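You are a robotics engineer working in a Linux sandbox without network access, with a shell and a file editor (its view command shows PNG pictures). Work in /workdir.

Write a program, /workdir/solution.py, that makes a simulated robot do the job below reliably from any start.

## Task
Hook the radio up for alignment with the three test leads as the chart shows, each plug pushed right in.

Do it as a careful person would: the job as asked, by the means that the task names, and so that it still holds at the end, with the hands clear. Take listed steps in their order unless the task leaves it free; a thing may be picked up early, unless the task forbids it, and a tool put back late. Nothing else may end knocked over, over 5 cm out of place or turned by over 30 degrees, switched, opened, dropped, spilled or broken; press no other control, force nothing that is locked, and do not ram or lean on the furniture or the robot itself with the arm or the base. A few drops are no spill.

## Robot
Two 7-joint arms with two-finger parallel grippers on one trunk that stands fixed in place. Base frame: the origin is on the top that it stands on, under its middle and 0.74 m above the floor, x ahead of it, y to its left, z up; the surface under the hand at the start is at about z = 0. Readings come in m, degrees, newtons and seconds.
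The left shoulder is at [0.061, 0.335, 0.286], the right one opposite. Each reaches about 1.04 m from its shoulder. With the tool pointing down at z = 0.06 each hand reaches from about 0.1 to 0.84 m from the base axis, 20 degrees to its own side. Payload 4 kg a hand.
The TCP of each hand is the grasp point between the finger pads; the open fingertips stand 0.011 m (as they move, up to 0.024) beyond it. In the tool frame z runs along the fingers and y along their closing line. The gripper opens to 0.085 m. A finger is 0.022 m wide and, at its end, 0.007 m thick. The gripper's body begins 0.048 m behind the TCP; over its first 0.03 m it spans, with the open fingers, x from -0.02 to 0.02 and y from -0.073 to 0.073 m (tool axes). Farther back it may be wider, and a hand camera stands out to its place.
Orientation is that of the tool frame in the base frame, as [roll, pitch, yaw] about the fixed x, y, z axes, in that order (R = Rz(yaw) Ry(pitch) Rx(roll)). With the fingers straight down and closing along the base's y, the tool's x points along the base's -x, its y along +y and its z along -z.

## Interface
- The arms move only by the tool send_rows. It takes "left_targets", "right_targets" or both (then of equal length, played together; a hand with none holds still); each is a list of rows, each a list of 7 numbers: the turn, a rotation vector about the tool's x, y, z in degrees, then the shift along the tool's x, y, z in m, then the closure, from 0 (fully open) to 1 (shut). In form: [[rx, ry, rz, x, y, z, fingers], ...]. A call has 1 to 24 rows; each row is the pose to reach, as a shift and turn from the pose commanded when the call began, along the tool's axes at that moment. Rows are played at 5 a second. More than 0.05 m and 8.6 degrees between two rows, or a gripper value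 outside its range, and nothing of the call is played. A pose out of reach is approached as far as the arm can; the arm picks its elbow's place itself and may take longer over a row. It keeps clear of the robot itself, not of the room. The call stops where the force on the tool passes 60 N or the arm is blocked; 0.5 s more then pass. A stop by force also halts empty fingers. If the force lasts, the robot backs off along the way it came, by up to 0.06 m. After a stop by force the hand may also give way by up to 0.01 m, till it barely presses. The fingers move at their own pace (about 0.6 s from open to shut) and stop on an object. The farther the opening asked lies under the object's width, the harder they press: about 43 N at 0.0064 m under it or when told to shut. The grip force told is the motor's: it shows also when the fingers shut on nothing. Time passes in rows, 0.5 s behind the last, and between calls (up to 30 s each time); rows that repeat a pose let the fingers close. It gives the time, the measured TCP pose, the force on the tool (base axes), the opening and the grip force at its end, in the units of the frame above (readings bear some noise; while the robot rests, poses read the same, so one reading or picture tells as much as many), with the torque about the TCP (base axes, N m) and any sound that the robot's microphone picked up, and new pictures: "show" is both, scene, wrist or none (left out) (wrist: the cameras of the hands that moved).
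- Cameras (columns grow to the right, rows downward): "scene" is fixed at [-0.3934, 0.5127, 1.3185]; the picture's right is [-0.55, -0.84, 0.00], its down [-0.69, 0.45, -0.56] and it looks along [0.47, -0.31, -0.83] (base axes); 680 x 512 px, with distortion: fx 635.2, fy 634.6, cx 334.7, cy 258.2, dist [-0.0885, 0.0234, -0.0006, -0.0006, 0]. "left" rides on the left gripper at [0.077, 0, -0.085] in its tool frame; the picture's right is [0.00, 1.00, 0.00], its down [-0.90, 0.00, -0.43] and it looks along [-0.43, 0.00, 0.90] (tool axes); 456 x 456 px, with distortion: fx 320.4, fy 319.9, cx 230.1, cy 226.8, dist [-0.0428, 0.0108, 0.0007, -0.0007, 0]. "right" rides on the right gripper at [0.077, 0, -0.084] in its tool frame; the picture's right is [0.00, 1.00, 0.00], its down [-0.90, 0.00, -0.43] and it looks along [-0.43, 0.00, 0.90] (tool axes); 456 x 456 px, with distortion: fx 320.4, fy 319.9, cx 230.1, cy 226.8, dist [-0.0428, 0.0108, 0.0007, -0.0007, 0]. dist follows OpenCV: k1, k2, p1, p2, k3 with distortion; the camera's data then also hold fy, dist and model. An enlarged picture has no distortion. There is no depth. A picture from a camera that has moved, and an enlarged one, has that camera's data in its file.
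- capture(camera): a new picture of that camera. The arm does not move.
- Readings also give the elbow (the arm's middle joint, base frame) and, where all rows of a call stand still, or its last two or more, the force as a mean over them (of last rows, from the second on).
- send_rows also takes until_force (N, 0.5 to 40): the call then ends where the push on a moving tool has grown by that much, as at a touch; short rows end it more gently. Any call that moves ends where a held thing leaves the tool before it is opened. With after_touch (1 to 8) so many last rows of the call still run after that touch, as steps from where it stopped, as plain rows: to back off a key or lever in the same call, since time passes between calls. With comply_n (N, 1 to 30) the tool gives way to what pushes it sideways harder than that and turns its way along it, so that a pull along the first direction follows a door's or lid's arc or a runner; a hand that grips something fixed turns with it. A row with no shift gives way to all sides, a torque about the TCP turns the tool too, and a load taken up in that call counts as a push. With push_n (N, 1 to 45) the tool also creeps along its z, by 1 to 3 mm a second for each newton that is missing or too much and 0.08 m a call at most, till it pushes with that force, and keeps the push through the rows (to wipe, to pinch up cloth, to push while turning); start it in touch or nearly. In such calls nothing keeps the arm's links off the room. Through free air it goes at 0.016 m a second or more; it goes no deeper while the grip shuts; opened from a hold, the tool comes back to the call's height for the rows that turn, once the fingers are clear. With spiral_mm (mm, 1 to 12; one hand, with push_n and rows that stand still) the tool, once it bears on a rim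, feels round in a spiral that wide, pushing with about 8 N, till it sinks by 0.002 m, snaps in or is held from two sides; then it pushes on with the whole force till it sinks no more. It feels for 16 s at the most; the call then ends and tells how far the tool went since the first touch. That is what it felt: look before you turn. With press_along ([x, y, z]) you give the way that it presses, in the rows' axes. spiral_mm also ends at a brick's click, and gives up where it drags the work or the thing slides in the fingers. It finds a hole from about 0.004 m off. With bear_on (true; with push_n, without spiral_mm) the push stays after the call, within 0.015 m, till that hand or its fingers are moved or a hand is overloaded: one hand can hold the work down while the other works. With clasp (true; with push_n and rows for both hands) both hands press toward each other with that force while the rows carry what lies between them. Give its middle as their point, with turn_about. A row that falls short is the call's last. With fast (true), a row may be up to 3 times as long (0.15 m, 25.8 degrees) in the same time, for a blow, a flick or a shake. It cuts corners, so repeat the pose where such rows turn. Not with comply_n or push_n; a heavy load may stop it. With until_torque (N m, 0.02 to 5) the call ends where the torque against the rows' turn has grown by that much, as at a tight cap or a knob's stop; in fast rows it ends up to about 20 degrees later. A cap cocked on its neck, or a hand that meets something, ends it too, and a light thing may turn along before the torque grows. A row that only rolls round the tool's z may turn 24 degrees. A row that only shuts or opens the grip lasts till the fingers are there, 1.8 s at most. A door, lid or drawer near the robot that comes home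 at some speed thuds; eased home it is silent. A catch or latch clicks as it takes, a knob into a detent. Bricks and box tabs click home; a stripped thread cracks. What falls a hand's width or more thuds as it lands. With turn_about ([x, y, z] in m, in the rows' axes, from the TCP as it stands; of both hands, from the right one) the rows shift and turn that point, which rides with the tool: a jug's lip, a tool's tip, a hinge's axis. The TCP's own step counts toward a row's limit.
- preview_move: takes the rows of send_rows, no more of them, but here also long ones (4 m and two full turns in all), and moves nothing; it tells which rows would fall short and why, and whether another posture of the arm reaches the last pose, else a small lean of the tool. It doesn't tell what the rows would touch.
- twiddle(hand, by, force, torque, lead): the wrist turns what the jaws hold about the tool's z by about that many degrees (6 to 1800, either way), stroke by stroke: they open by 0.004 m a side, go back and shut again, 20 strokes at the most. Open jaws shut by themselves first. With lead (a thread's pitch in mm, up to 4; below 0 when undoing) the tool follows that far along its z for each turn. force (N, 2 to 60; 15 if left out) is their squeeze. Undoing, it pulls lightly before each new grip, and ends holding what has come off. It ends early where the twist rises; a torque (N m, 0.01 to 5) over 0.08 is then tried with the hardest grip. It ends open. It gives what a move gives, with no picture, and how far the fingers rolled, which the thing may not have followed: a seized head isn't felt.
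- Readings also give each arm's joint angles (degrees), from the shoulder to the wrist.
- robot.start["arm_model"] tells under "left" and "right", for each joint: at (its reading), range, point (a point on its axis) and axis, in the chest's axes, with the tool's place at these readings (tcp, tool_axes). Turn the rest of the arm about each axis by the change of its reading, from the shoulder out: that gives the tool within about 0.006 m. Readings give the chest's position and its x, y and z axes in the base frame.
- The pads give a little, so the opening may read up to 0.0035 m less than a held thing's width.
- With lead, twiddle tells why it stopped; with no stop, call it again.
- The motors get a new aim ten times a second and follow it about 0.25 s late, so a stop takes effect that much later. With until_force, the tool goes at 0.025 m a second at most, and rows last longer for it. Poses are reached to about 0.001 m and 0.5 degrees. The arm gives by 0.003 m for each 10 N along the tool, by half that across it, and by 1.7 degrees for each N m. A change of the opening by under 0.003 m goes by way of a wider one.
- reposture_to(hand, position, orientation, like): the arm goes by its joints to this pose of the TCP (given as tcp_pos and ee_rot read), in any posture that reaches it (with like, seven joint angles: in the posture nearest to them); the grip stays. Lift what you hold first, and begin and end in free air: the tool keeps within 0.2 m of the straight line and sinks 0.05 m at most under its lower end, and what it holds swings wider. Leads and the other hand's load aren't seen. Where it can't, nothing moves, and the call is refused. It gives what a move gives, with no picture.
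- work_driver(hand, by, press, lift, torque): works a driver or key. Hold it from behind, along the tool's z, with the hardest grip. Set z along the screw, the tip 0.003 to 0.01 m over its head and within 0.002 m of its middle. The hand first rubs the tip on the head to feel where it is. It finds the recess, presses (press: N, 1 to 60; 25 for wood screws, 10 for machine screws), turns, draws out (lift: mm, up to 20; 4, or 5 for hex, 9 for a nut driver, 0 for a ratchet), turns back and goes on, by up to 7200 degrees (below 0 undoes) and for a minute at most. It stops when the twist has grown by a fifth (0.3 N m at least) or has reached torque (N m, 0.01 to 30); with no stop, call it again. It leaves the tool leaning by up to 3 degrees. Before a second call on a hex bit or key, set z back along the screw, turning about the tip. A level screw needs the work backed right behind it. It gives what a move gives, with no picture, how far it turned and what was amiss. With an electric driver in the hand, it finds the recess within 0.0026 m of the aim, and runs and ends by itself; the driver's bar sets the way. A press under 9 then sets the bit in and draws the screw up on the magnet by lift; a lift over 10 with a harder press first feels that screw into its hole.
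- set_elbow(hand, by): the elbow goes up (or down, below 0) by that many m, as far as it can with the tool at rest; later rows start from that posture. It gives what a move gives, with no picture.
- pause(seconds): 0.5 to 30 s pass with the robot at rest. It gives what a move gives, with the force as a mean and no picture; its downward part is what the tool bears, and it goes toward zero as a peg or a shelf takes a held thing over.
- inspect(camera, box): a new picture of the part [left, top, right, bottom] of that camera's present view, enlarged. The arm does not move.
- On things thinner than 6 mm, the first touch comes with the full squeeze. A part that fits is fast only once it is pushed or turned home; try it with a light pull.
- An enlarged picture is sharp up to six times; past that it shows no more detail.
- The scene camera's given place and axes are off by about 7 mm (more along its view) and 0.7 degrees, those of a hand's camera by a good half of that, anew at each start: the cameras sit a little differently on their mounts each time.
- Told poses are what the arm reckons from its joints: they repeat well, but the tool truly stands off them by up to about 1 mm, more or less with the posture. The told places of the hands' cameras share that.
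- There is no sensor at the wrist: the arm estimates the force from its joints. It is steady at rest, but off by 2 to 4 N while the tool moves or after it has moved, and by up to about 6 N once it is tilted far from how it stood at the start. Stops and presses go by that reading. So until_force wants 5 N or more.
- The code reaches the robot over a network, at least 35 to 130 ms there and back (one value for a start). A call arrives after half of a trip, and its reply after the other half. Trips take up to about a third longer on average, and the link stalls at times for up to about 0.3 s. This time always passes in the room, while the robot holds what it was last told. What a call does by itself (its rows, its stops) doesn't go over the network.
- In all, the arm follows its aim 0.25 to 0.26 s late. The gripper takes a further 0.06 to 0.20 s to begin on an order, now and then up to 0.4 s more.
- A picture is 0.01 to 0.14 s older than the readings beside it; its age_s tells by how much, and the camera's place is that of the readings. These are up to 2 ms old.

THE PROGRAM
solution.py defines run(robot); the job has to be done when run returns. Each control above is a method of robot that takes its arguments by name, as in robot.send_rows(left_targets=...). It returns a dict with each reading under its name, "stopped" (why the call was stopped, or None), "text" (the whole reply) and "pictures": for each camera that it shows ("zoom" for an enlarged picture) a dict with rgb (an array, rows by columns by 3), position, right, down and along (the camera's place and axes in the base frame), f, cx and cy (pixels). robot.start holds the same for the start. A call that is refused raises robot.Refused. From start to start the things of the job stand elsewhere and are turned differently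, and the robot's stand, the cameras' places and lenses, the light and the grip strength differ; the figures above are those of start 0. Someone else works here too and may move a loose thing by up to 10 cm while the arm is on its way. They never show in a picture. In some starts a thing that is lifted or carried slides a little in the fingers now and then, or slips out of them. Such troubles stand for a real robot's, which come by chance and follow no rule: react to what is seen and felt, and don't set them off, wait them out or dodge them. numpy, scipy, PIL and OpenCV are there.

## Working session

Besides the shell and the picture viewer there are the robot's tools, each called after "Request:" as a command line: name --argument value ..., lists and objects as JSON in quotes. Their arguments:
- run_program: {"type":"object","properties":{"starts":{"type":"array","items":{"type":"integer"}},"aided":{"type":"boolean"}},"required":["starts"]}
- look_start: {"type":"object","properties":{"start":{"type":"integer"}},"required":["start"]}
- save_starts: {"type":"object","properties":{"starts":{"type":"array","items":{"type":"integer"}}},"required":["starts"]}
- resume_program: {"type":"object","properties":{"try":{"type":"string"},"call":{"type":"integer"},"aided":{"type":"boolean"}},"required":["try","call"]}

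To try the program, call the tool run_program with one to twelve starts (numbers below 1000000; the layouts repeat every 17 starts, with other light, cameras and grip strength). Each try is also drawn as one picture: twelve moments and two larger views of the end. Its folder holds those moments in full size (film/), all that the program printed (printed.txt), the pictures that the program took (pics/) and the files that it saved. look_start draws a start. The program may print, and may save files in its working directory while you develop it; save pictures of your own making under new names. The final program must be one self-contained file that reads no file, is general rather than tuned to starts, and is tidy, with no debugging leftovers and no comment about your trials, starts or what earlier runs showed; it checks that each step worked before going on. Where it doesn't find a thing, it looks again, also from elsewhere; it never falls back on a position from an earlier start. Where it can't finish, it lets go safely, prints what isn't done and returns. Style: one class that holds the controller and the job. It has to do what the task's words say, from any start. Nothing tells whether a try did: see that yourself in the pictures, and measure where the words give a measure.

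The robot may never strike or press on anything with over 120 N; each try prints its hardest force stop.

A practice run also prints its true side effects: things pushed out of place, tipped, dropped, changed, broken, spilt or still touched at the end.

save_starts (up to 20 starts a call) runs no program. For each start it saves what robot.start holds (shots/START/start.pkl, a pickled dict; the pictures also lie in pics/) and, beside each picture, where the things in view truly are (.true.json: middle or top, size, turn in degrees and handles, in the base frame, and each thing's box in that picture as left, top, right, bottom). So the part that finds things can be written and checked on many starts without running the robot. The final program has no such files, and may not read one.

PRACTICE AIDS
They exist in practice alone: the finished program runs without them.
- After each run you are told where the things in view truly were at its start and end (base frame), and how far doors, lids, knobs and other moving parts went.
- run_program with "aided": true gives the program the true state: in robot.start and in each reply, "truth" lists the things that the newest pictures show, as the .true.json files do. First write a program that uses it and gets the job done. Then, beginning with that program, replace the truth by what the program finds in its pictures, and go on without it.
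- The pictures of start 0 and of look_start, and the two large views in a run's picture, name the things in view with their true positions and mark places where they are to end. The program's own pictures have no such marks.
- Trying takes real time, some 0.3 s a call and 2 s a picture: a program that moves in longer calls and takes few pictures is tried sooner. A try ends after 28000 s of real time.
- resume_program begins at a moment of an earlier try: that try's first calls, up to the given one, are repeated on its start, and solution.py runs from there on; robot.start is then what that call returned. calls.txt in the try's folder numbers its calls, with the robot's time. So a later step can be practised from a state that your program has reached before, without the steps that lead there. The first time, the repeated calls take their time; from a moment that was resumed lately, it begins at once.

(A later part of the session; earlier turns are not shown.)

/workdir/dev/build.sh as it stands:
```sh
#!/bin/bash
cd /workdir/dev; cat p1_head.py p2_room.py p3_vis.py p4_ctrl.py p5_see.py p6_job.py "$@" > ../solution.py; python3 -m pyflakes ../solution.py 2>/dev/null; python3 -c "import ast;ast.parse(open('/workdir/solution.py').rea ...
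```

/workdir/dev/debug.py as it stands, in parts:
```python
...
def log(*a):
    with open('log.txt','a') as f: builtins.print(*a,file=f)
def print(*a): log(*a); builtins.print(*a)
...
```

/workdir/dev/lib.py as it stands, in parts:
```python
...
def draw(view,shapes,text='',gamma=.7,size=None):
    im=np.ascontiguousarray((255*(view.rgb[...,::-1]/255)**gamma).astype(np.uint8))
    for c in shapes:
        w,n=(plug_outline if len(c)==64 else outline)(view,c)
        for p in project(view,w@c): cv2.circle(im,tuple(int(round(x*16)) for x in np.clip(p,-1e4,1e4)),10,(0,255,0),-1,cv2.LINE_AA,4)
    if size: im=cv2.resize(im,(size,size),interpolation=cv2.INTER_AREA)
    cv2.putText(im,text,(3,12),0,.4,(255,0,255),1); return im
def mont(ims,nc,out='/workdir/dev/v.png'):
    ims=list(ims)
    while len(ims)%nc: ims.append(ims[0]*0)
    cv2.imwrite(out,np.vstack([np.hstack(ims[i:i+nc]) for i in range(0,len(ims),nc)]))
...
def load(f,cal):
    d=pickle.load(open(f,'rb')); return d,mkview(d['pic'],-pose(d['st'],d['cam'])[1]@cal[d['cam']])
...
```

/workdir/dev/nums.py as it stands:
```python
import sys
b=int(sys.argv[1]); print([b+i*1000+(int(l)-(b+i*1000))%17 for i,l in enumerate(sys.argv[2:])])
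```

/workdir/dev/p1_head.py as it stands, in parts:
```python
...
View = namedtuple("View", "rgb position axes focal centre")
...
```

```bash
cd /workdir && for d in runs/036_*; do echo "$d snaps $(grep -c 'push True' $d/log.txt) nosnap $(grep -c 'push False' $d/log.txt) drew $(grep -c drew $d/log.txt) setdown $(grep -c 'set the plug down' $d/log.txt) other: $(grep -E '^   ! ' $d/log.txt | grep -v snap | cut -c1-120)"; done; for s in 63003 72005; do echo == $s; grep -A40 -E "right AERIAL" runs/036_start$s/log.txt | grep -vE "look " | cut -c1-170 | head -24; done; cat runs/036_start72005/printed.txt | tail -5; ls runs/036_start72005 | grep -v pkl
```

```text
runs/036_start62016 snaps 6 nosnap 0 drew 0 setdown 0 other: 
runs/036_start63003 snaps 6 nosnap 0 drew 1 setdown 0 other: 
runs/036_start64007 snaps 6 nosnap 0 drew 0 setdown 0 other: 
runs/036_start65011 snaps 6 nosnap 0 drew 1 setdown 0 other: 
runs/036_start66015 snaps 6 nosnap 0 drew 0 setdown 0 other: 
runs/036_start67002 snaps 6 nosnap 0 drew 0 setdown 0 other: 
runs/036_start68006 snaps 6 nosnap 0 drew 0 setdown 0 other: 
runs/036_start69010 snaps 6 nosnap 0 drew 0 setdown 0 other: 
runs/036_start70014 snaps 6 nosnap 0 drew 0 setdown 0 other: 
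runs/036_start71001 snaps 6 nosnap 0 drew 0 setdown 0 other: 
runs/036_start72005 snaps 6 nosnap 0 drew 0 setdown 0 other: 
runs/036_start73009 snaps 6 nosnap 0 drew 0 setdown 0 other: 
== 63003
  #234 387.9 right AERIAL [0.193 0.021 0.131] way 30 q [ 29  32 -20 116 -30  47 -54] w 0.014 cpu 0.6
      see_gripped [-0.2  0.1 -0.1] sw 0.0 0.90
      see_socket [ 0.3 -1.8  0.1]
      see_over_socket None
      held right slant 32.8 [10.1 -0.1 -0.2]
      see_gripped [0.1 0.1 0. ] sw -0.2 0.92
      see_socket [ 0.2 -2.   0.1]
      see_over_socket None
      held right slant 32.5 [10.2 -0.  -0.2]
   ! 243 395.9 None snap 0.0336 0.014
    F 243 [-0.9, 1.6, -1.6] [-1.4, 0.7, 13.7]
    F 244 [-0.9, 1.7, -1.6] [-1.4, -0.1, 19.8]
    F 245 [-0.7, 1.7, -1.6] [-1.9, -0.3, 22.2]
   push True [-0.3  0.1 15.2]
      see_plug [183.2  24.6  83.8] [-0.02  0.01 -1.  ] 0.83
  #249 405.2 right withdraw [ 0.302 -0.119  0.231] way 30 q [  8  22 -13 105 -21  75 -42] w 0.0336 cpu 0.5
  #250 408.4 left its rest [0.3   0.45  0.341] way 45 q [-17  -6   9 106   1  80 -20] w 0.0336 cpu 0.5
  #251 412.4 right its rest [ 0.301 -0.449  0.34 ] way 90 q [-13  -6  11 106   2  80 -65] w 0.0336 cpu 0.5
All six plugs are in.
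wall 803 {'send_rows': [150, 622.6], 'inspect': [93, 105.1], 'pause': [9, 18.9]} cpu 49.85644535
== 72005
  #208 372.8 right AERIAL [ 0.205 -0.069  0.13 ] way 20 q [ 16  32 -24 119 -21  53 -42] w 0.0148 cpu 0.6
      see_gripped [-1.2 -0.2  0.6] sw 2.6 0.77
      see_socket [-0.6  1.3  0.2]
      see_over_socket None
      held right slant 36.6 [8.4 0.  0. ]
      see_gripped [ 0.5  0.1 -0.1] sw -0.9 0.80
      see_socket [-0.3  1.   0.2]
      see_over_socket None
      held right slant 35.7 [ 8.9  0.1 -0.3]
   ! 217 381.3 None snap 0.014 0.0148
    F 217 [0.2, 2.7, -0.6] [0.1, -0.1, 13.7]
    F 218 [0.0, 2.7, -0.6] [-0.5, -1.0, 23.5]
   push True [-0.4  0.2 15.4]
      see_plug [193.1 -64.3  84.2] [-0.01  0.01 -1.  ] 0.65
  #222 389.6 right withdraw [ 0.279 -0.201  0.228] way 20 q [ -4  22 -17 108 -13  81 -28] w 0.0344 cpu 0.5
 STEP after call 223 red
      see_gripped [-0.3 -0.2 -0.3] sw 0.1 0.82
      held left slant 36.4 [ 5.8  0.1 -0. ]
  #224 395.3 left lay out the slack [0.372 0.075 0.183] way 120 q [  44   13   12  119  -17   35 -140] w 0.014 cpu 0.5
  #225 397.4 right watch RF OUT [ 0.311 -0.187  0.261] way 30 q [ -7  30 -15  98 -21  94 -32] w 0.0344 cpu 0.6
      locate [0.231 0.056 0.233] 0.61
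  #227 403.2 left RF OUT [0.207 0.026 0.13 ] way 30 q [ 20  32 -20 118 -31  50 -44] w 0.014 cpu 0.6
      see_gripped [-0.1  0.   0.9] sw -0.4 0.84
      see_socket [-1.7  0.8  0.2]
All six plugs are in.
calls.txt
film
film.png
log.txt
pics
printed.txt
solution.py
```

View /workdir/runs/036_start72005/film.png

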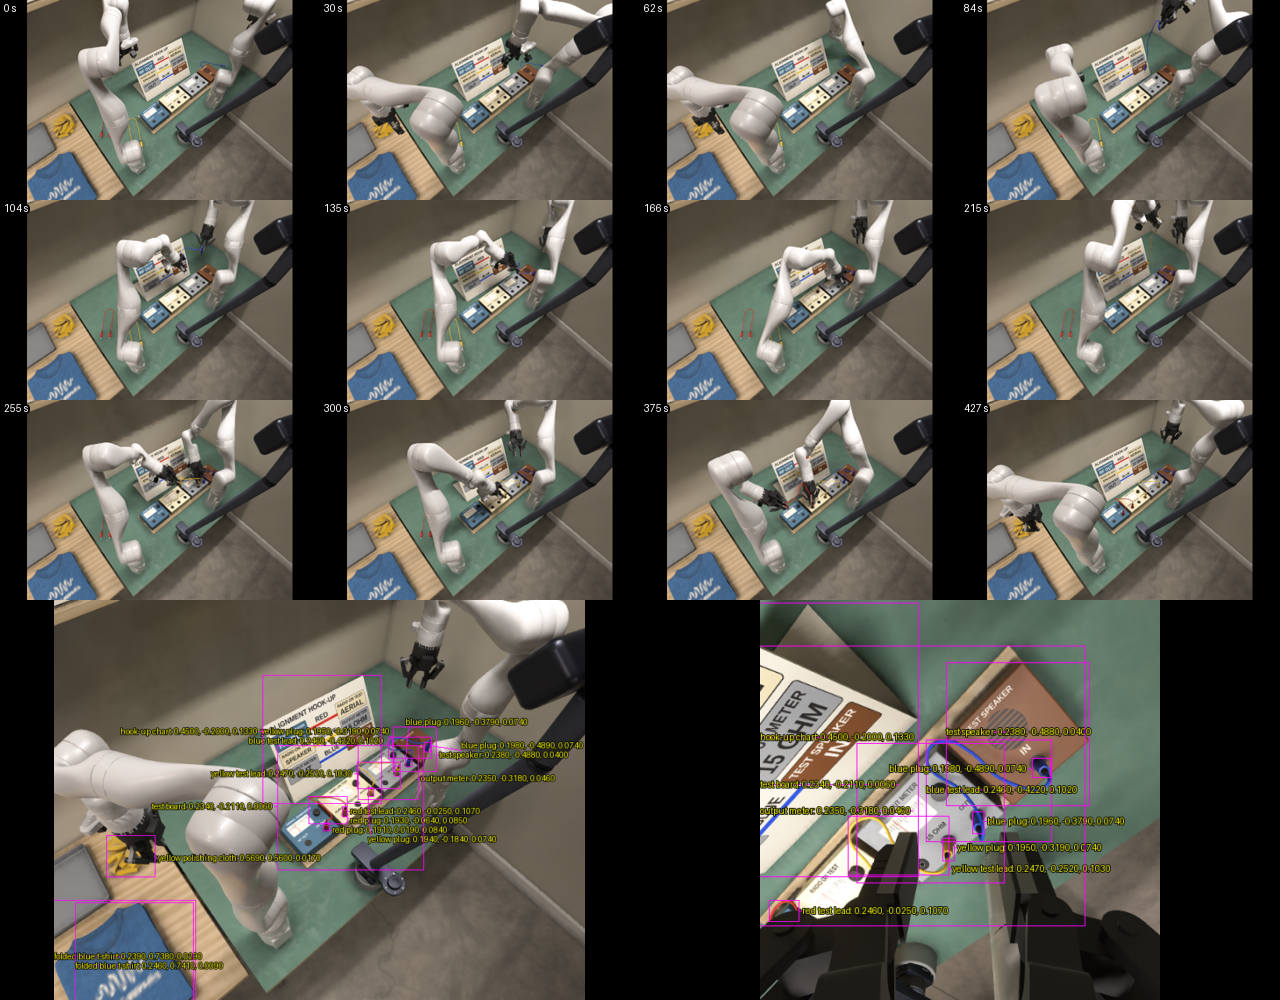

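```bash
cd /workdir && cat > /tmp/c.py <<'E'
exec(open('/workdir/dev/lib.py').read())
import re
ims=[]
for s in (63003,72005,62016,65011,66015,67002):
    for f in sorted(glob.glob(f'/workdir/runs/036_start{s}/d*_seat_right.pkl')):
        d=pickle.load(open(f,'rb'))
        if d['colour']!='red': continue
        v=View(*d['view']); ims.append(draw(v._replace(rgb=np.float32(v.rgb)),[],str(s),.6,440))
mont(ims,3)
for D in sorted(glob.glob('/workdir/runs/036_*')):
    L=open(D+'/log.txt').read().splitlines(); col=None; o=[]
    for i,l in enumerate(L):
        if 'STEP' in l: col=l.split()[-1]
        if 'push True' in l and col=='red': o.append((re.findall(r'-?\d+\.\d*',l)[2],re.findall(r'-?\d+\.\d*',L[i+2])[2],L[i+1].split()[3]))
    print(D[-5:],o)
E
python3 /tmp/c.py; ls -l dev/v.png
```

```text
62016 [('15.6', '83.7', 'left'), ('15.4', '83.6', 'right')]
63003 [('15.8', '83.4', 'left'), ('15.2', '83.8', 'right')]
64007 [('15.9', '83.6', 'left'), ('15.7', '83.8', 'right')]
65011 [('16.', '83.4', 'left'), ('16.1', '84.1', 'right')]
66015 [('15.7', '83.3', 'left'), ('15.9', '83.3', 'right')]
67002 [('16.', '84.3', 'left'), ('15.8', '83.2', 'right')]
68006 [('15.8', '84.2', 'left'), ('15.8', '84.5', 'right')]
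69010 [('15.9', '83.7', 'left'), ('15.7', '83.3', 'right')]
70014 [('15.8', '83.6', 'left'), ('15.9', '83.6', 'right')]
71001 [('15.3', '83.4', 'left'), ('15.7', '82.8', 'right')]
72005 [('15.4', '84.2', 'right'), ('16.5', '83.6', 'left')]
73009 [('15.9', '83.7', 'left'), ('15.8', '80.5', 'right')]
-rw-r--r-- 1 agent agent 1603183 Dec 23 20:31 dev/v.png
```

View /workdir/dev/v.png

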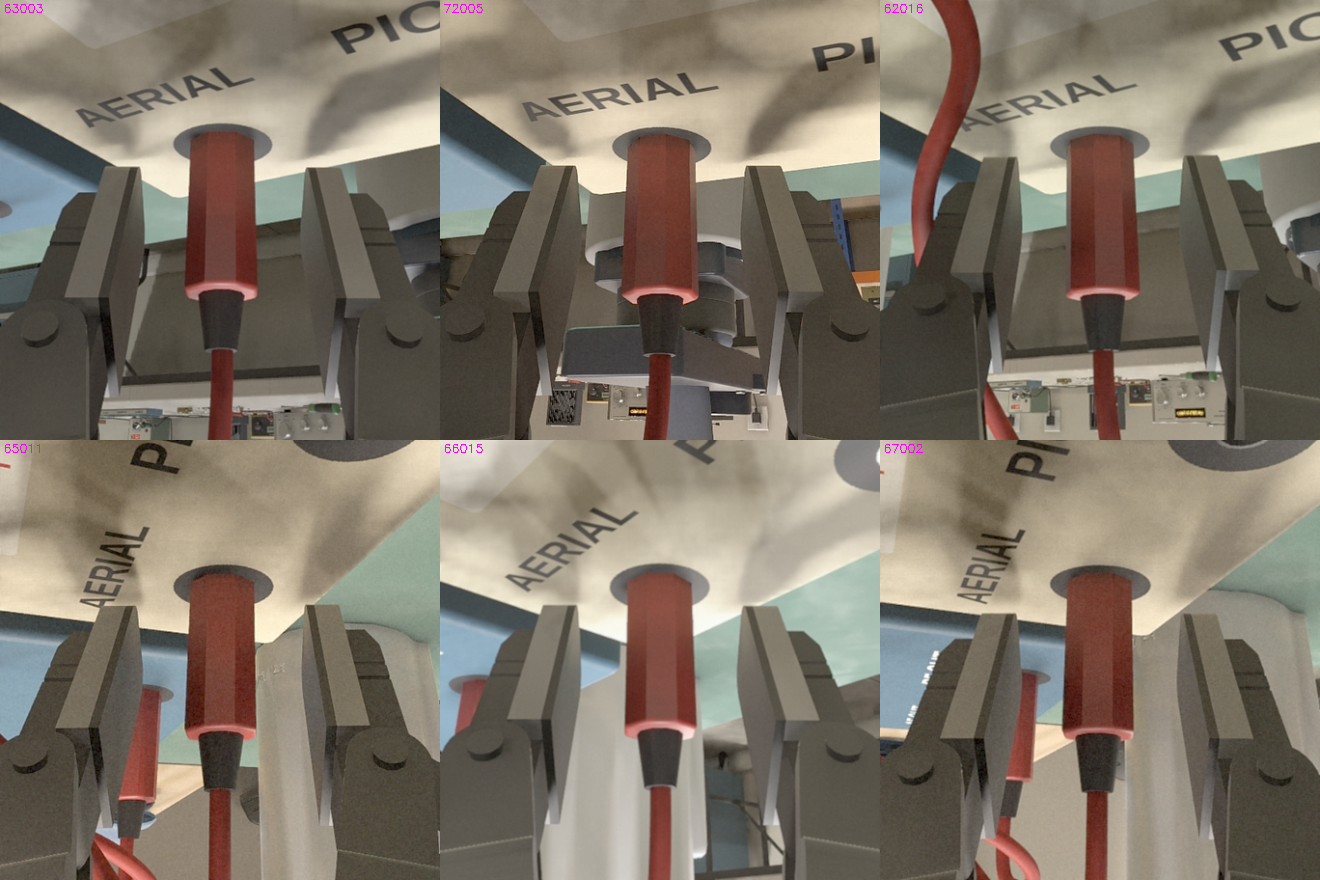

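```bash
cd /workdir && bash dev/build.sh && grep -nE "open\(|pickle|truth|debug|Debug|log\(.*'|start [0-9]|trial|runs/" solution.py; grep -nE "#" solution.py | grep -v -- "-----" | cut -c1-150; grep -n "print(" solution.py; python3 dev/nums.py 80000 12 13 14 15 16 3 11 9 1 15 6 10
```

```text
1599 ../solution.py
22:WOUND_WRIST = 45.0  # past this roll, the wrist has too little room left for the turns of plugging in
23:FINGERTIP = 0.024  # how far the shut fingers reach beyond the TCP
27:# Instruments: place along the board (to the left), width and paint.
30:# Sockets: their instrument, and their place to the left of its middle.
34:# What the chart shows: for each lead, the socket at its left end and at its right end.
45:HUES = {"red": (1.0, 13.0), "yellow": (47.0, 20.0), "blue": (232.0, 17.0)}  # middle and spread
46:LEAD_SPAN = 0.26  # how far apart the ends of a lead may be held
48:# Angles between the fingers and the axis of the plug that they hold.
51:# How far a plug may be off the pose that is expected: a shift and a rotation vector, in the plug's axes.
57:GRIP_FIT = 0.4  # the least fit at which a plug counts as seen between the fingers
59:# The middle of a plug's body and its axes; the pin points `along`.
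61:# A picture without distortion, and its camera.
63:# A view, a shade made of it that is high on some part, and the function that gives the outline of that part.
65:# The mouth of a socket as the hand over it sees it, and whether the other hand's view went into that.
67:# A pose for the tool, with the places that it goes on to and the change of its slant on the way to the last one.
531:        soft[(down > 0.53) | ((down > 0.1) & (np.abs(right) > 0.29))] = np.nan  # the gripper's part of the picture
574:    glints = cv2.morphologyEx(shade, cv2.MORPH_CLOSE, thin)  # a face that mirrors the light has no colour
1237:                    # The bend that a lead has from lying decides which way its slack tends to fall in the end.
1377:        slant = max(grip_slant(grip), 38)  # a plug with less slant swivels up as its tip meets the place
1576:                print(f"Setback: {setback}.")
1592:            print(f"Stopped: {setback}.")
1595:        print("Not done: " + ", ".join(missing) if missing else "All six plugs are in.")
[80014, 81001, 82005, 83009, 84013, 85003, 86014, 87015, 88010, 89010, 90004, 91011]
```

Request:
run_program --starts '[80014,81001,82005,83009,84013,85003,86014,87015,88010,89010,90004,91011]'

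```text
start 80014: the program ran to its end; ended at 369 s after 235 calls; force stops 0; side effects: none; picture: runs/037_start80014/film.png
truly, at the start (base frame, m): red test lead middle [0.236, 0.251, 0.003]; yellow test lead middle [0.452, 0.242, 0.003]; yellow plug middle [0.353, 0.32, 0.007], turned -115.0 degrees; yellow plug middle [0.329, 0.27, 0.007], turned -115.0 degrees; blue test lead middle [0.382, -0.614, 0.003]; blue plug middle [0.26, -0.648, 0.007], turned -62.0 degrees; blue plug middle [0.286, -0.697, 0.007], turned -62.0 degrees; hook-up chart middle [0.435, -0.148, 0.133], turned -93.0 degrees; test speaker middle [0.225, -0.473, 0.04], turned -90.0 degrees; signal generator middle [0.222, 0.072, 0.046], turned -90.0 degrees; portable radio middle [0.223, -0.108, 0.046], turned -90.0 degrees
truly, at the end (base frame, m): red test lead middle [0.232, -0.005, 0.099]; red plug middle [0.182, 0.034, 0.084], turned 120.0 degrees; red plug middle [0.183, -0.048, 0.084], turned 35.0 degrees; yellow test lead middle [0.241, -0.244, 0.128]; yellow plug middle [0.183, -0.168, 0.074], turned 151.0 degrees; yellow plug middle [0.184, -0.303, 0.074], turned -10.0 degrees; blue test lead middle [0.234, -0.406, 0.102]; blue plug middle [0.184, -0.363, 0.074], turned 150.0 degrees; blue plug middle [0.185, -0.473, 0.074], turned 39.0 degrees; test speaker middle [0.225, -0.473, 0.04], turned -90.0 degrees; output meter middle [0.224, -0.303, 0.046], turned -90.0 degrees; hook-up chart middle [0.435, -0.148, 0.133], turned -93.0 degrees; test board middle [0.223, -0.196, 0.006], turned -90.0 degrees; folded blue t-shirt middle [0.239, 0.738, 0.029], turned -89.0 degrees; yellow polishing cloth middle [0.569, 0.56, 0.017], its own corners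 [[0.551, 0.566, 0.001], [0.525, 0.49, 0.001], [0.629, 0.551, 0.001], [0.66, 0.613, 0.001]], 22% lying open
All six plugs are in.

start 81001: the program ran to its end; ended at 417 s after 237 calls; force stops 0; side effects: none; picture: runs/037_start81001/film.png
truly, at the start (base frame, m): red test lead middle [0.351, 0.512, 0.003]; red plug middle [0.275, 0.601, 0.007], turned -125.0 degrees; red plug middle [0.243, 0.556, 0.007], turned -125.0 degrees; yellow test lead middle [0.371, 0.406, 0.003]; yellow plug middle [0.263, 0.472, 0.007], turned -109.0 degrees; yellow plug middle [0.245, 0.42, 0.007], turned -109.0 degrees; blue test lead middle [0.314, -0.448, 0.003]; blue plug middle [0.191, -0.478, 0.007], turned -64.0 degrees; blue plug middle [0.215, -0.528, 0.007], turned -64.0 degrees; folded blue t-shirt middle [0.239, 0.938, 0.029], turned -89.0 degrees
truly, at the end (base frame, m): red test lead middle [0.232, 0.179, 0.102]; red plug middle [0.184, 0.224, 0.084], turned 111.0 degrees; red plug middle [0.185, 0.142, 0.084], turned 30.0 degrees; yellow test lead middle [0.236, -0.046, 0.106]; yellow plug middle [0.187, 0.022, 0.074], turned 120.0 degrees; yellow plug middle [0.189, -0.113, 0.074], turned 33.0 degrees; blue test lead middle [0.242, -0.218, 0.102]; blue plug middle [0.19, -0.173, 0.074], turned 169.0 degrees; blue plug middle [0.192, -0.283, 0.074], turned 59.0 degrees; test speaker middle [0.232, -0.282, 0.04], turned -89.0 degrees; signal generator middle [0.223, 0.263, 0.046], turned -89.0 degrees
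All six plugs are in.

start 82005: the program ran to its end; ended at 374 s after 225 calls; force stops 0; side effects: none; picture: runs/037_start82005/film.png
truly, at the start (base frame, m): red test lead middle [0.392, 0.42, 0.003]; red plug middle [0.316, 0.508, 0.007], turned -125.0 degrees; red plug middle [0.284, 0.463, 0.007], turned -125.0 degrees; yellow test lead middle [0.382, 0.291, 0.003]; yellow plug middle [0.286, 0.374, 0.007], turned -118.0 degrees; yellow plug middle [0.26, 0.325, 0.007], turned -118.0 degrees; blue test lead middle [0.25, -0.517, 0.003]; blue plug middle [0.135, -0.568, 0.007], turned -54.0 degrees; blue plug middle [0.167, -0.613, 0.007], turned -54.0 degrees; hook-up chart middle [0.448, -0.015, 0.133], turned -97.0 degrees; signal generator middle [0.227, 0.182, 0.046], turned -90.0 degrees; test speaker middle [0.224, -0.363, 0.04], turned -90.0 degrees; portable radio middle [0.226, 0.002, 0.046], turned -90.0 degrees
truly, at the end (base frame, m): red test lead middle [0.232, 0.097, 0.1]; red plug middle [0.187, 0.144, 0.084], turned 111.0 degrees; red plug middle [0.186, 0.062, 0.084], turned 51.0 degrees; yellow test lead middle [0.235, -0.128, 0.105]; yellow plug middle [0.185, -0.058, 0.074], turned 131.0 degrees; yellow plug middle [0.185, -0.193, 0.074], turned 36.0 degrees; blue test lead middle [0.234, -0.309, 0.142]; blue plug middle [0.184, -0.253, 0.074], turned -171.0 degrees; blue plug middle [0.184, -0.363, 0.074], turned 40.0 degrees; test speaker middle [0.224, -0.363, 0.04], turned -90.0 degrees; output meter middle [0.225, -0.193, 0.046], turned -90.0 degrees; signal generator middle [0.227, 0.182, 0.046], turned -90.0 degrees
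All six plugs are in.

start 83009: the program ran to its end; ended at 412 s after 255 calls; force stops 0; side effects: none; picture: runs/037_start83009/film.png
truly, at the start (base frame, m): red test lead middle [0.349, 0.456, 0.003]; red plug middle [0.247, 0.511, 0.007], turned -105.0 degrees; red plug middle [0.233, 0.458, 0.007], turned -105.0 degrees; yellow test lead middle [0.401, 0.316, 0.003]; yellow plug middle [0.299, 0.392, 0.007], turned -114.0 degrees; yellow plug middle [0.277, 0.342, 0.007], turned -114.0 degrees; blue test lead middle [0.458, -0.63, 0.003]; blue plug middle [0.361, -0.55, 0.007], turned -117.0 degrees; blue plug middle [0.336, -0.599, 0.007], turned -117.0 degrees; hook-up chart middle [0.449, -0.078, 0.133], turned -93.0 degrees; output meter middle [0.235, -0.194, 0.046], turned -90.0 degrees; signal generator middle [0.237, 0.181, 0.046], turned -90.0 degrees; portable radio middle [0.236, 0.001, 0.046], turned -90.0 degrees; test board middle [0.236, -0.087, 0.006], turned -90.0 degrees; test speaker middle [0.235, -0.364, 0.04], turned -90.0 degrees
truly, at the end (base frame, m): red test lead middle [0.24, 0.097, 0.1]; red plug middle [0.196, 0.143, 0.084], turned 111.0 degrees; red plug middle [0.196, 0.062, 0.084], turned 50.0 degrees; yellow test lead middle [0.246, -0.129, 0.105]; yellow plug middle [0.196, -0.059, 0.074], turned 141.0 degrees; yellow plug middle [0.195, -0.194, 0.074], turned 34.0 degrees; blue test lead middle [0.248, -0.298, 0.102]; blue plug middle [0.195, -0.254, 0.074], turned -170.0 degrees; blue plug middle [0.195, -0.364, 0.074], turned 41.0 degrees; test speaker middle [0.235, -0.364, 0.04], turned -90.0 degrees; output meter middle [0.235, -0.194, 0.046], turned -90.0 degrees; signal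 generator middle [0.237, 0.181, 0.046], turned -90.0 degrees
All six plugs are in.

start 84013: the program ran to its end; ended at 389 s after 236 calls; force stops 0; side effects: none; picture: runs/037_start84013/film.png
truly, at the start (base frame, m): red test lead middle [0.437, 0.514, 0.003]; red plug middle [0.321, 0.519, 0.007], turned -79.0 degrees; red plug middle [0.331, 0.466, 0.007], turned -79.0 degrees; yellow test lead middle [0.496, 0.331, 0.003]; yellow plug middle [0.395, 0.408, 0.007], turned -115.0 degrees; yellow plug middle [0.372, 0.359, 0.007], turned -115.0 degrees; blue test lead middle [0.294, -0.619, 0.003]; signal generator middle [0.225, 0.186, 0.046], turned -90.0 degrees; hook-up chart middle [0.453, -0.021, 0.133], turned -85.0 degrees; test speaker middle [0.223, -0.359, 0.04], turned -90.0 degrees; portable radio middle [0.224, 0.006, 0.046], turned -90.0 degrees
truly, at the end (base frame, m): red test lead middle [0.229, 0.099, 0.099]; red plug middle [0.185, 0.148, 0.084], turned 111.0 degrees; red plug middle [0.184, 0.066, 0.084], turned 58.0 degrees; yellow test lead middle [0.233, -0.124, 0.106]; yellow plug middle [0.184, -0.054, 0.074], turned 131.0 degrees; yellow plug middle [0.183, -0.189, 0.074], turned 27.0 degrees; blue test lead middle [0.236, -0.293, 0.103]; blue plug middle [0.183, -0.249, 0.074], turned -180.0 degrees; blue plug middle [0.183, -0.359, 0.074], turned 39.0 degrees; test speaker middle [0.223, -0.359, 0.04], turned -90.0 degrees; output meter middle [0.223, -0.189, 0.046], turned -90.0 degrees; signal generator middle [0.225, 0.186, 0.046], turned -90.0 degrees
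All six plugs are in.

start 85003: the program ran to its end; ended at 455 s after 245 calls; force stops 0; side effects: none; picture: runs/037_start85003/film.png
truly, at the start (base frame, m): red test lead middle [0.361, 0.56, 0.004]; red plug middle [0.251, 0.603, 0.007], turned -102.0 degrees; red plug middle [0.248, 0.554, 0.007], turned -102.0 degrees; yellow test lead middle [0.273, 0.562, 0.003]; yellow plug middle [0.152, 0.526, 0.007], turned -61.0 degrees; yellow plug middle [0.179, 0.478, 0.007], turned -61.0 degrees; blue test lead middle [0.467, -0.418, 0.003]; blue plug middle [0.343, -0.44, 0.007], turned -68.0 degrees; blue plug middle [0.363, -0.49, 0.007], turned -68.0 degrees; hook-up chart middle [0.44, 0.069, 0.133], turned -89.0 degrees; folded blue t-shirt middle [0.238, 0.938, 0.029], turned -89.0 degrees; folded blue t-shirt middle [0.245, 0.941, 0.009], turned -91.0 degrees; portable radio middle [0.229, 0.078, 0.046], turned -91.0 degrees; output meter middle [0.225, -0.117, 0.046], turned -91.0 degrees; test board middle [0.227, -0.01, 0.006], turned -91.0 degrees; signal generator middle [0.233, 0.258, 0.046], turned -91.0 degrees
truly, at the end (base frame, m): red test lead middle [0.241, 0.173, 0.101]; red plug middle [0.193, 0.22, 0.084], turned 111.0 degrees; red plug middle [0.191, 0.138, 0.084], turned 9.0 degrees; yellow test lead middle [0.233, -0.05, 0.106]; yellow plug middle [0.188, 0.018, 0.074], turned 121.0 degrees; yellow plug middle [0.185, -0.117, 0.074], turned 35.0 degrees; blue test lead middle [0.233, -0.226, 0.103]; blue plug middle [0.183, -0.177, 0.074], turned -179.0 degrees; blue plug middle [0.181, -0.286, 0.074], turned 58.0 degrees; test speaker middle [0.221, -0.287, 0.04], turned -91.0 degrees;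 signal generator middle [0.233, 0.257, 0.046], turned -91.0 degrees
All six plugs are in.

start 86014: the program ran to its end; ended at 411 s after 230 calls; force stops 0; side effects: none; picture: runs/037_start86014/film.png
truly, at the start (base frame, m): red test lead middle [0.381, 0.43, 0.003]; red plug middle [0.291, 0.502, 0.007], turned -112.0 degrees; red plug middle [0.265, 0.452, 0.007], turned -114.0 degrees; yellow test lead middle [0.385, 0.387, 0.005]; yellow plug middle [0.26, 0.407, 0.007], turned -91.0 degrees; yellow plug middle [0.264, 0.351, 0.007], turned -84.0 degrees; blue test lead middle [0.392, -0.584, 0.003]; blue plug middle [0.273, -0.541, 0.007], turned -97.0 degrees; blue plug middle [0.266, -0.596, 0.007], turned -97.0 degrees; hook-up chart middle [0.448, -0.056, 0.133], turned -87.0 degrees; signal generator middle [0.235, 0.162, 0.046], turned -91.0 degrees; output meter middle [0.231, -0.213, 0.046], turned -91.0 degrees; portable radio middle [0.233, -0.018, 0.046], turned -91.0 degrees; test board middle [0.233, -0.106, 0.006], turned -91.0 degrees; test speaker middle [0.229, -0.383, 0.04], turned -91.0 degrees
truly, at the end (base frame, m): red test lead middle [0.239, 0.077, 0.1]; red plug middle [0.195, 0.124, 0.084], turned 111.0 degrees; red plug middle [0.194, 0.042, 0.084], turned 51.0 degrees; yellow test lead middle [0.242, -0.148, 0.105]; yellow plug middle [0.193, -0.078, 0.074], turned 140.0 degrees; yellow plug middle [0.191, -0.213, 0.074], turned 39.0 degrees; blue test lead middle [0.242, -0.318, 0.102]; blue plug middle [0.191, -0.273, 0.074], turned -178.0 degrees; blue plug middle [0.19, -0.383, 0.074], turned 39.0 degrees; test speaker middle [0.23, -0.383, 0.04], turned -91.0 degrees; output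 meter middle [0.231, -0.214, 0.046], turned -91.0 degrees; signal generator middle [0.236, 0.162, 0.046], turned -91.0 degrees
All six plugs are in.

start 87015: the program ran to its end; ended at 396 s after 233 calls; force stops 0; side effects: none; picture: runs/037_start87015/film.png
truly, at the start (base frame, m): red test lead middle [0.367, 0.55, 0.004]; red plug middle [0.257, 0.509, 0.007], turned -56.0 degrees; red plug middle [0.29, 0.465, 0.007], turned -55.0 degrees; yellow test lead middle [0.294, 0.457, 0.003]; yellow plug middle [0.176, 0.412, 0.007], turned -57.0 degrees; yellow plug middle [0.206, 0.366, 0.007], turned -57.0 degrees; blue test lead middle [0.385, -0.591, 0.003]; blue plug middle [0.295, -0.502, 0.007], turned -122.0 degrees; blue plug middle [0.266, -0.548, 0.007], turned -122.0 degrees; hook-up chart middle [0.446, -0.121, 0.133], turned -91.0 degrees; output meter middle [0.229, -0.19, 0.046], turned -90.0 degrees; portable radio middle [0.23, 0.005, 0.046], turned -90.0 degrees; test board middle [0.23, -0.083, 0.006], turned -90.0 degrees; test speaker middle [0.228, -0.36, 0.04], turned -90.0 degrees; signal generator middle [0.231, 0.185, 0.046], turned -90.0 degrees
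truly, at the end (base frame, m): red test lead middle [0.235, 0.104, 0.101]; red plug middle [0.191, 0.065, 0.084], turned 42.0 degrees; yellow test lead middle [0.239, -0.125, 0.103]; yellow plug middle [0.19, -0.055, 0.074], turned 141.0 degrees; yellow plug middle [0.189, -0.19, 0.074], turned 50.0 degrees; blue test lead middle [0.241, -0.294, 0.102]; blue plug middle [0.189, -0.25, 0.074], turned -170.0 degrees; blue plug middle [0.188, -0.36, 0.074], turned 39.0 degrees; test speaker middle [0.228, -0.36, 0.04], turned -90.0 degrees; output meter middle [0.229, -0.19, 0.046], turned -90.0 degrees; signal generator middle [0.231, 0.185, 0.046], turned -90.0 degrees; hook-up chart middle [0.446, -0.121, 0.133], turned -91.0 degrees
All six plugs are in.

start 88010: the program ran to its end; ended at 432 s after 249 calls; force stops 0; side effects: none; picture: runs/037_start88010/film.png
truly, at the start (base frame, m): red test lead middle [0.378, 0.461, 0.003]; red plug middle [0.264, 0.485, 0.007], turned -89.0 degrees; red plug middle [0.266, 0.43, 0.007], turned -89.0 degrees; yellow test lead middle [0.473, 0.406, 0.003]; yellow plug middle [0.347, 0.419, 0.007], turned -85.0 degrees; yellow plug middle [0.353, 0.365, 0.007], turned -83.0 degrees; blue test lead middle [0.246, -0.508, 0.003]; blue plug middle [0.117, -0.516, 0.007], turned -63.0 degrees; blue plug middle [0.142, -0.565, 0.007], turned -63.0 degrees; signal generator middle [0.222, 0.145, 0.046], turned -90.0 degrees; test speaker middle [0.225, -0.4, 0.04], turned -90.0 degrees; portable radio middle [0.223, -0.035, 0.046], turned -90.0 degrees
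truly, at the end (base frame, m): red test lead middle [0.229, 0.067, 0.102]; red plug middle [0.182, 0.107, 0.084], turned 111.0 degrees; red plug middle [0.183, 0.025, 0.084], turned 17.0 degrees; yellow test lead middle [0.235, -0.167, 0.104]; yellow plug middle [0.183, -0.095, 0.074], turned 140.0 degrees; yellow plug middle [0.184, -0.23, 0.074], turned 29.0 degrees; blue test lead middle [0.232, -0.346, 0.099]; blue plug middle [0.184, -0.29, 0.074], turned 134.0 degrees; blue plug middle [0.184, -0.4, 0.074], turned 39.0 degrees; test speaker middle [0.224, -0.4, 0.04], turned -90.0 degrees; output meter middle [0.224, -0.23, 0.046], turned -90.0 degrees; hook-up chart middle [0.44, -0.143, 0.133], turned -91.0 degrees; signal generator middle [0.222, 0.145, 0.046], turned -90.0 degrees
All six plugs are in.

start 89010: the program ran to its end; ended at 410 s after 251 calls; force stops 0; side effects: none; picture: runs/037_start89010/film.png
truly, at the start (base frame, m): red test lead middle [0.349, 0.456, 0.003]; red plug middle [0.247, 0.511, 0.007], turned -105.0 degrees; red plug middle [0.233, 0.458, 0.007], turned -105.0 degrees; yellow test lead middle [0.401, 0.317, 0.003]; yellow plug middle [0.299, 0.392, 0.007], turned -114.0 degrees; yellow plug middle [0.277, 0.342, 0.007], turned -114.0 degrees; blue test lead middle [0.458, -0.63, 0.003]; blue plug middle [0.361, -0.55, 0.007], turned -117.0 degrees; blue plug middle [0.336, -0.599, 0.007], turned -117.0 degrees; hook-up chart middle [0.449, -0.078, 0.133], turned -93.0 degrees; signal generator middle [0.236, 0.182, 0.046], turned -90.0 degrees; output meter middle [0.235, -0.193, 0.046], turned -90.0 degrees; portable radio middle [0.236, 0.002, 0.046], turned -90.0 degrees; test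 board middle [0.236, -0.086, 0.006], turned -90.0 degrees; test speaker middle [0.235, -0.363, 0.04], turned -90.0 degrees
truly, at the end (base frame, m): red test lead middle [0.242, 0.103, 0.101]; red plug middle [0.197, 0.143, 0.084], turned 111.0 degrees; red plug middle [0.197, 0.061, 0.085], turned 39.0 degrees; yellow test lead middle [0.246, -0.129, 0.105]; yellow plug middle [0.196, -0.059, 0.074], turned 142.0 degrees; yellow plug middle [0.195, -0.194, 0.074], turned 30.0 degrees; blue test lead middle [0.248, -0.297, 0.102]; blue plug middle [0.195, -0.254, 0.074], turned -172.0 degrees; blue plug middle [0.195, -0.364, 0.074], turned 39.0 degrees; test speaker middle [0.235, -0.364, 0.04], turned -90.0 degrees; output meter middle [0.235, -0.194, 0.046], turned -90.0 degrees; signal generator middle [0.236, 0.181, 0.046], turned -90.0 degrees
All six plugs are in.

start 90004: the program ran to its end; ended at 1273 s after 756 calls; force stops 1, the hardest at 60 N; side effects: none; picture: runs/037_start90004/film.png
truly, at the start (base frame, m): red test lead middle [0.466, 0.724, 0.003]; red plug middle [0.351, 0.705, 0.007], turned -67.0 degrees; red plug middle [0.373, 0.654, 0.007], turned -67.0 degrees; yellow test lead middle [0.256, 0.616, 0.003]; yellow plug middle [0.129, 0.612, 0.007], turned -76.0 degrees; yellow plug middle [0.143, 0.558, 0.007], turned -76.0 degrees; blue test lead middle [0.29, -0.298, 0.003]; blue plug middle [0.174, -0.349, 0.007], turned -54.0 degrees; blue plug middle [0.206, -0.393, 0.007], turned -54.0 degrees; hook-up chart middle [0.439, 0.123, 0.133], turned -89.0 degrees; output meter middle [0.236, 0.01, 0.046], turned -90.0 degrees; test board middle [0.235, 0.117, 0.006], turned -90.0 degrees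; portable radio middle [0.234, 0.205, 0.046], turned -90.0 degrees; test speaker middle [0.237, -0.16, 0.04], turned -90.0 degrees; signal generator middle [0.233, 0.385, 0.046], turned -90.0 degrees
truly, at the end (base frame, m): red test lead middle [0.302, -0.295, 0.013]; red plug middle [0.315, -0.37, 0.007], turned -66.0 degrees; red plug middle [0.345, -0.282, 0.007], turned -158.0 degrees; yellow test lead middle [0.208, -0.333, 0.018]; yellow plug middle [0.206, -0.386, 0.007], turned 104.0 degrees; yellow plug middle [0.274, -0.382, 0.007], turned 176.0 degrees; blue test lead middle [0.212, -0.061, 0.124]; blue plug middle [0.196, -0.051, 0.074], turned -84.0 degrees; blue plug middle [0.197, -0.161, 0.074], turned 69.0 degrees; signal generator middle [0.233, 0.385, 0.046], turned -90.0 degrees; test speaker middle [0.237, -0.16, 0.04], turned -90.0 degrees; portable radio middle [0.234, 0.205, 0.046], turned -90.0 degrees; hook-up chart middle [0.439, 0.123, 0.133], turned -89.0 degrees
Setback: the red plug does not go into RF OUT.
Setback: the red plug does not go into RF OUT.
Setback: the red plug does not go into RF OUT.
Setback: the red plug does not go into RF OUT.
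Setback: the red plug does not go into RF OUT.
Setback: the red plug does not go into RF OUT.
Setback: the red plug does not go into RF OUT.
Setback: the blue plug does not go into OUT.
Setback: the blue plug does not go into OUT.
Setback: the blue plug does not go into OUT.
Setback: the blue plug does not go into OUT.
Setback: the blue plug does not go into OUT.
Setback: the blue plug does not go into OUT.
Setback: the blue plug does not go into OUT.
Setback: the yellow plug does not go into SPEAKER.
Setback: the yellow plug does not go into SPEAKER.
Setback: the yellow plug does not go into SPEAKER.
Setback: the yellow plug does not go into SPEAKER.
Setback: the yellow plug does not go into SPEAKER.
Setback: the yellow plug does not go into SPEAKER.
Setback: the yellow plug does not go into SPEAKER.
Setback: the red plug does not go into RF OUT.
Setback: the red plug does not go into RF OUT.
Setback: the red plug does not go into RF OUT.
Setback: the red plug does not go into RF OUT.
Setback: the red plug does not go into RF OUT.
Setback: the red plug does not go into RF OUT.
Setback: the red plug does not go into RF OUT.
Setback: the yellow plug does not go into SPEAKER.
Setback: the yellow plug does not go into SPEAKER.
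Setback: the yellow plug does not go into SPEAKER.
Setback: the yellow plug does not go into SPEAKER.
Setback: the yellow plug does not go into SPEAKER.
Setback: the yellow plug does not go into SPEAKER.
Setback: the yellow plug does not go into SPEAKER.
Not done: red plug in RF OUT, red plug in AERIAL, yellow plug in SPEAKER, yellow plug in 15 OHM

start 91011: the program ran to its end; ended at 402 s after 249 calls; force stops 0; side effects: none; picture: runs/037_start91011/film.png
truly, at the start (base frame, m): red test lead middle [0.427, 0.304, 0.003]; red plug middle [0.357, 0.397, 0.007], turned -129.0 degrees; red plug middle [0.322, 0.354, 0.007], turned -129.0 degrees; yellow test lead middle [0.257, 0.212, 0.003]; yellow plug middle [0.158, 0.291, 0.007], turned -116.0 degrees; yellow plug middle [0.134, 0.241, 0.007], turned -116.0 degrees; blue test lead middle [0.312, -0.604, 0.003]; blue plug middle [0.194, -0.647, 0.007], turned -57.0 degrees; blue plug middle [0.224, -0.693, 0.007], turned -57.0 degrees; signal generator middle [0.231, 0.057, 0.046], turned -89.0 degrees; test speaker middle [0.238, -0.488, 0.04], turned -89.0 degrees; portable radio middle [0.233, -0.123, 0.046], turned -89.0 degrees; hook-up chart middle [0.45, -0.2, 0.133], turned -93.0 degrees
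truly, at the end (base frame, m): red test lead middle [0.243, -0.02, 0.1]; red plug middle [0.191, 0.018, 0.084], turned 131.0 degrees; red plug middle [0.193, -0.064, 0.084], turned 24.0 degrees; yellow test lead middle [0.248, -0.251, 0.102]; yellow plug middle [0.194, -0.184, 0.074], turned 171.0 degrees; yellow plug middle [0.196, -0.319, 0.074], turned 52.0 degrees; blue test lead middle [0.246, -0.421, 0.102]; blue plug middle [0.197, -0.379, 0.074], turned 146.0 degrees; blue plug middle [0.198, -0.489, 0.074], turned 39.0 degrees; test speaker middle [0.238, -0.488, 0.04], turned -89.0 degrees; output meter middle [0.236, -0.318, 0.046], turned -89.0 degrees; hook-up chart middle [0.45, -0.2, 0.133], turned -93.0 degrees; test board middle [0.234, -0.211, 0.006], turned -89.0 degrees; folded blue t-shirt middle [0.238, 0.738, 0.029], turned -89.0 degrees; yellow polishing cloth middle [0.569, 0.561, 0.017], its own corners [[0.551, 0.566, 0.001], [0.525, 0.491, 0.001], [0.628, 0.552, 0.001], [0.66, 0.613, 0.001]], 22% lying open; folded blue t-shirt middle [0.245, 0.741, 0.009], turned -91.0 degrees
All six plugs are in.
```

```bash
cd /workdir && cp solution.py dev/final037.py; R=runs/037_start90004; ls $R/pics | grep png | head -50 | tr '\n' ' '; ls $R/pics | wc -l; head -60 $R/calls.txt | cut -c1-140; grep -n -i -E "stop|force" $R/calls.txt | cut -c1-200 | head
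```

```text
000_left.png 000_right.png 000_scene.png 007_zoom.png 009_zoom.png 015_zoom.png 016_zoom.png 017_zoom.png 021_zoom.png 023_zoom.png 024_zoom.png 040_zoom.png 041_zoom.png 043_zoom.png 045_zoom.png 046_zoom.png 049_zoom.png 054_zoom.png 062_zoom.png 064_zoom.png 066_zoom.png 067_zoom.png 069_zoom.png 070_zoom.png 073_zoom.png 074_zoom.png 076_zoom.png 077_zoom.png 079_zoom.png 082_zoom.png 083_zoom.png 085_zoom.png 090_zoom.png 100_zoom.png 101_zoom.png 103_zoom.png 107_zoom.png 108_zoom.png 110_zoom.png 115_zoom.png 124_zoom.png 125_zoom.png 127_zoom.png 131_zoom.png 132_zoom.png 134_zoom.png 139_zoom.png 140_zoom.png 142_zoom.png 144_zoom.png 612
1 4.9 s send_rows
2 9.5 s send_rows
3 14.1 s send_rows
4 18.7 s send_rows
5 18.7 s inspect
6 22.0 s reposture_to
7 22.1 s inspect
8 26.9 s send_rows
9 31.9 s send_rows
10 36.5 s send_rows
11 36.5 s inspect
12 36.6 s inspect
13 36.9 s inspect
14 39.0 s send_rows
15 51.9 s reposture_to
16 51.9 s inspect
17 54.1 s send_rows
18 54.2 s inspect
19 54.9 s inspect
20 58.0 s send_rows
21 59.3 s send_rows
22 61.5 s send_rows
23 65.9 s send_rows
24 69.7 s send_rows
25 73.4 s send_rows
26 76.6 s send_rows
27 77.8 s send_rows
28 83.6 s send_rows
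29 88.9 s send_rows
30 89.0 s inspect
31 89.3 s inspect
32 90.6 s pause
33 90.6 s inspect
34 93.0 s send_rows
35 93.1 s inspect
36 93.3 s inspect
37 94.6 s pause
38 94.7 s inspect
39 96.6 s send_rows
40 98.2 s send_rows
41 103.3 s send_rows
42 103.4 s inspect
43 105.0 s send_rows
44 106.6 s send_rows
45 112.7 s send_rows
46 115.4 s send_rows
47 116.8 s send_rows
48 118.6 s send_rows
49 118.6 s inspect
50 119.2 s inspect
51 120.5 s pause
52 120.5 s inspect
53 120.8 s inspect
54 123.5 s pause
55 123.5 s inspect
56 123.8 s inspect
57 125.1 s pause
58 125.2 s inspect
59 125.4 s inspect
60 128.1 s pause
```

```bash
cd /workdir && cat > dev/pics.py <<'E'
import sys,cv2,numpy as np,glob,json
R,nc,sz=sys.argv[1],int(sys.argv[2]),int(sys.argv[3]); ims=[]
for n in sys.argv[4:]:
    f=glob.glob(f'{R}/pics/{int(n):03d}_*.png')[0]; im=cv2.resize(cv2.imread(f),(sz,sz),interpolation=cv2.INTER_AREA)
    cv2.putText(im,n,(3,14),0,.5,(255,0,255),1); ims.append(im)
while len(ims)%nc: ims.append(ims[0]*0)
cv2.imwrite('/workdir/dev/v.png',np.vstack([np.hstack(ims[i:i+nc]) for i in range(0,len(ims),nc)]))
E
python3 dev/pics.py runs/037_start90004 4 340 7 9 15 16 17 21 23 24 40 41 43 45 46 49 54 62; ls -l dev/v.png; cat runs/037_start90004/pics/049_zoom.json | head -c 700; sed -n 61,135p runs/037_start90004/calls.txt | awk '{printf "%s:%s:%s ",$1,$2,substr($4,1,4)}'
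```

```text
-rw-r--r-- 1 agent agent 2507891 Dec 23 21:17 dev/v.png
{"position": [0.3474, 0.1124, 0.2584], "right": [-0.9661, -0.2574, 0.0191], "down": [-0.1163, 0.5004, 0.858], "along": [-0.2303, 0.8267, -0.5134], "f": 674.9, "cx": 230.1, "cy": 214.8, "age_s": 0.049}61:128.2:insp 62:128.5:insp 63:129.8:paus 64:129.8:insp 65:133.7:send 66:133.7:insp 67:134.0:insp 68:135.2:paus 69:135.3:insp 70:137.3:send 71:138.9:send 72:143.8:send 73:143.9:insp 74:145.9:send 75:147.5:send 76:150.7:send 77:155.4:send 78:159.3:send 79:160.7:send 80:163.7:send 81:163.7:insp 82:164.4:insp 83:165.6:paus 84:165.7:insp 85:169.5:send 86:172.7:send 87:172.8:insp 88:173.0:insp 89:174.3:paus 90:174.4:insp 91:176.3:send 92:177.9:send 93:182.8:send 94:182.9:insp 95:184.5:send 96:186.1:send 97:189.5:send 98:194.2:send 99:197.9:send 100:199.3:send 101:202.3:send 102:202.3:insp 103:202.9:insp 104:204.1:paus 105:204.2:insp 106:206.8:repo 107:208.5:repo 108:208.6:insp 109:208.9:insp 110:210.1:paus 111:210.2:insp 112:212.2:send 113:213.8:send 114:218.8:send 115:218.8:insp 116:219.2:insp 117:221.8:send 118:221.8:insp 119:225.3:send 120:225.3:insp 121:227.2:send 122:227.3:insp 123:227.7:insp 124:229.5:send 125:229.6:insp 126:232.3:send 127:232.4:insp 128:234.2:send 129:234.3:insp 130:234.6:insp 131:236.4:send 132:236.5:insp 133:239.2:send 134:239.3:insp 135:241.2:send 
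```

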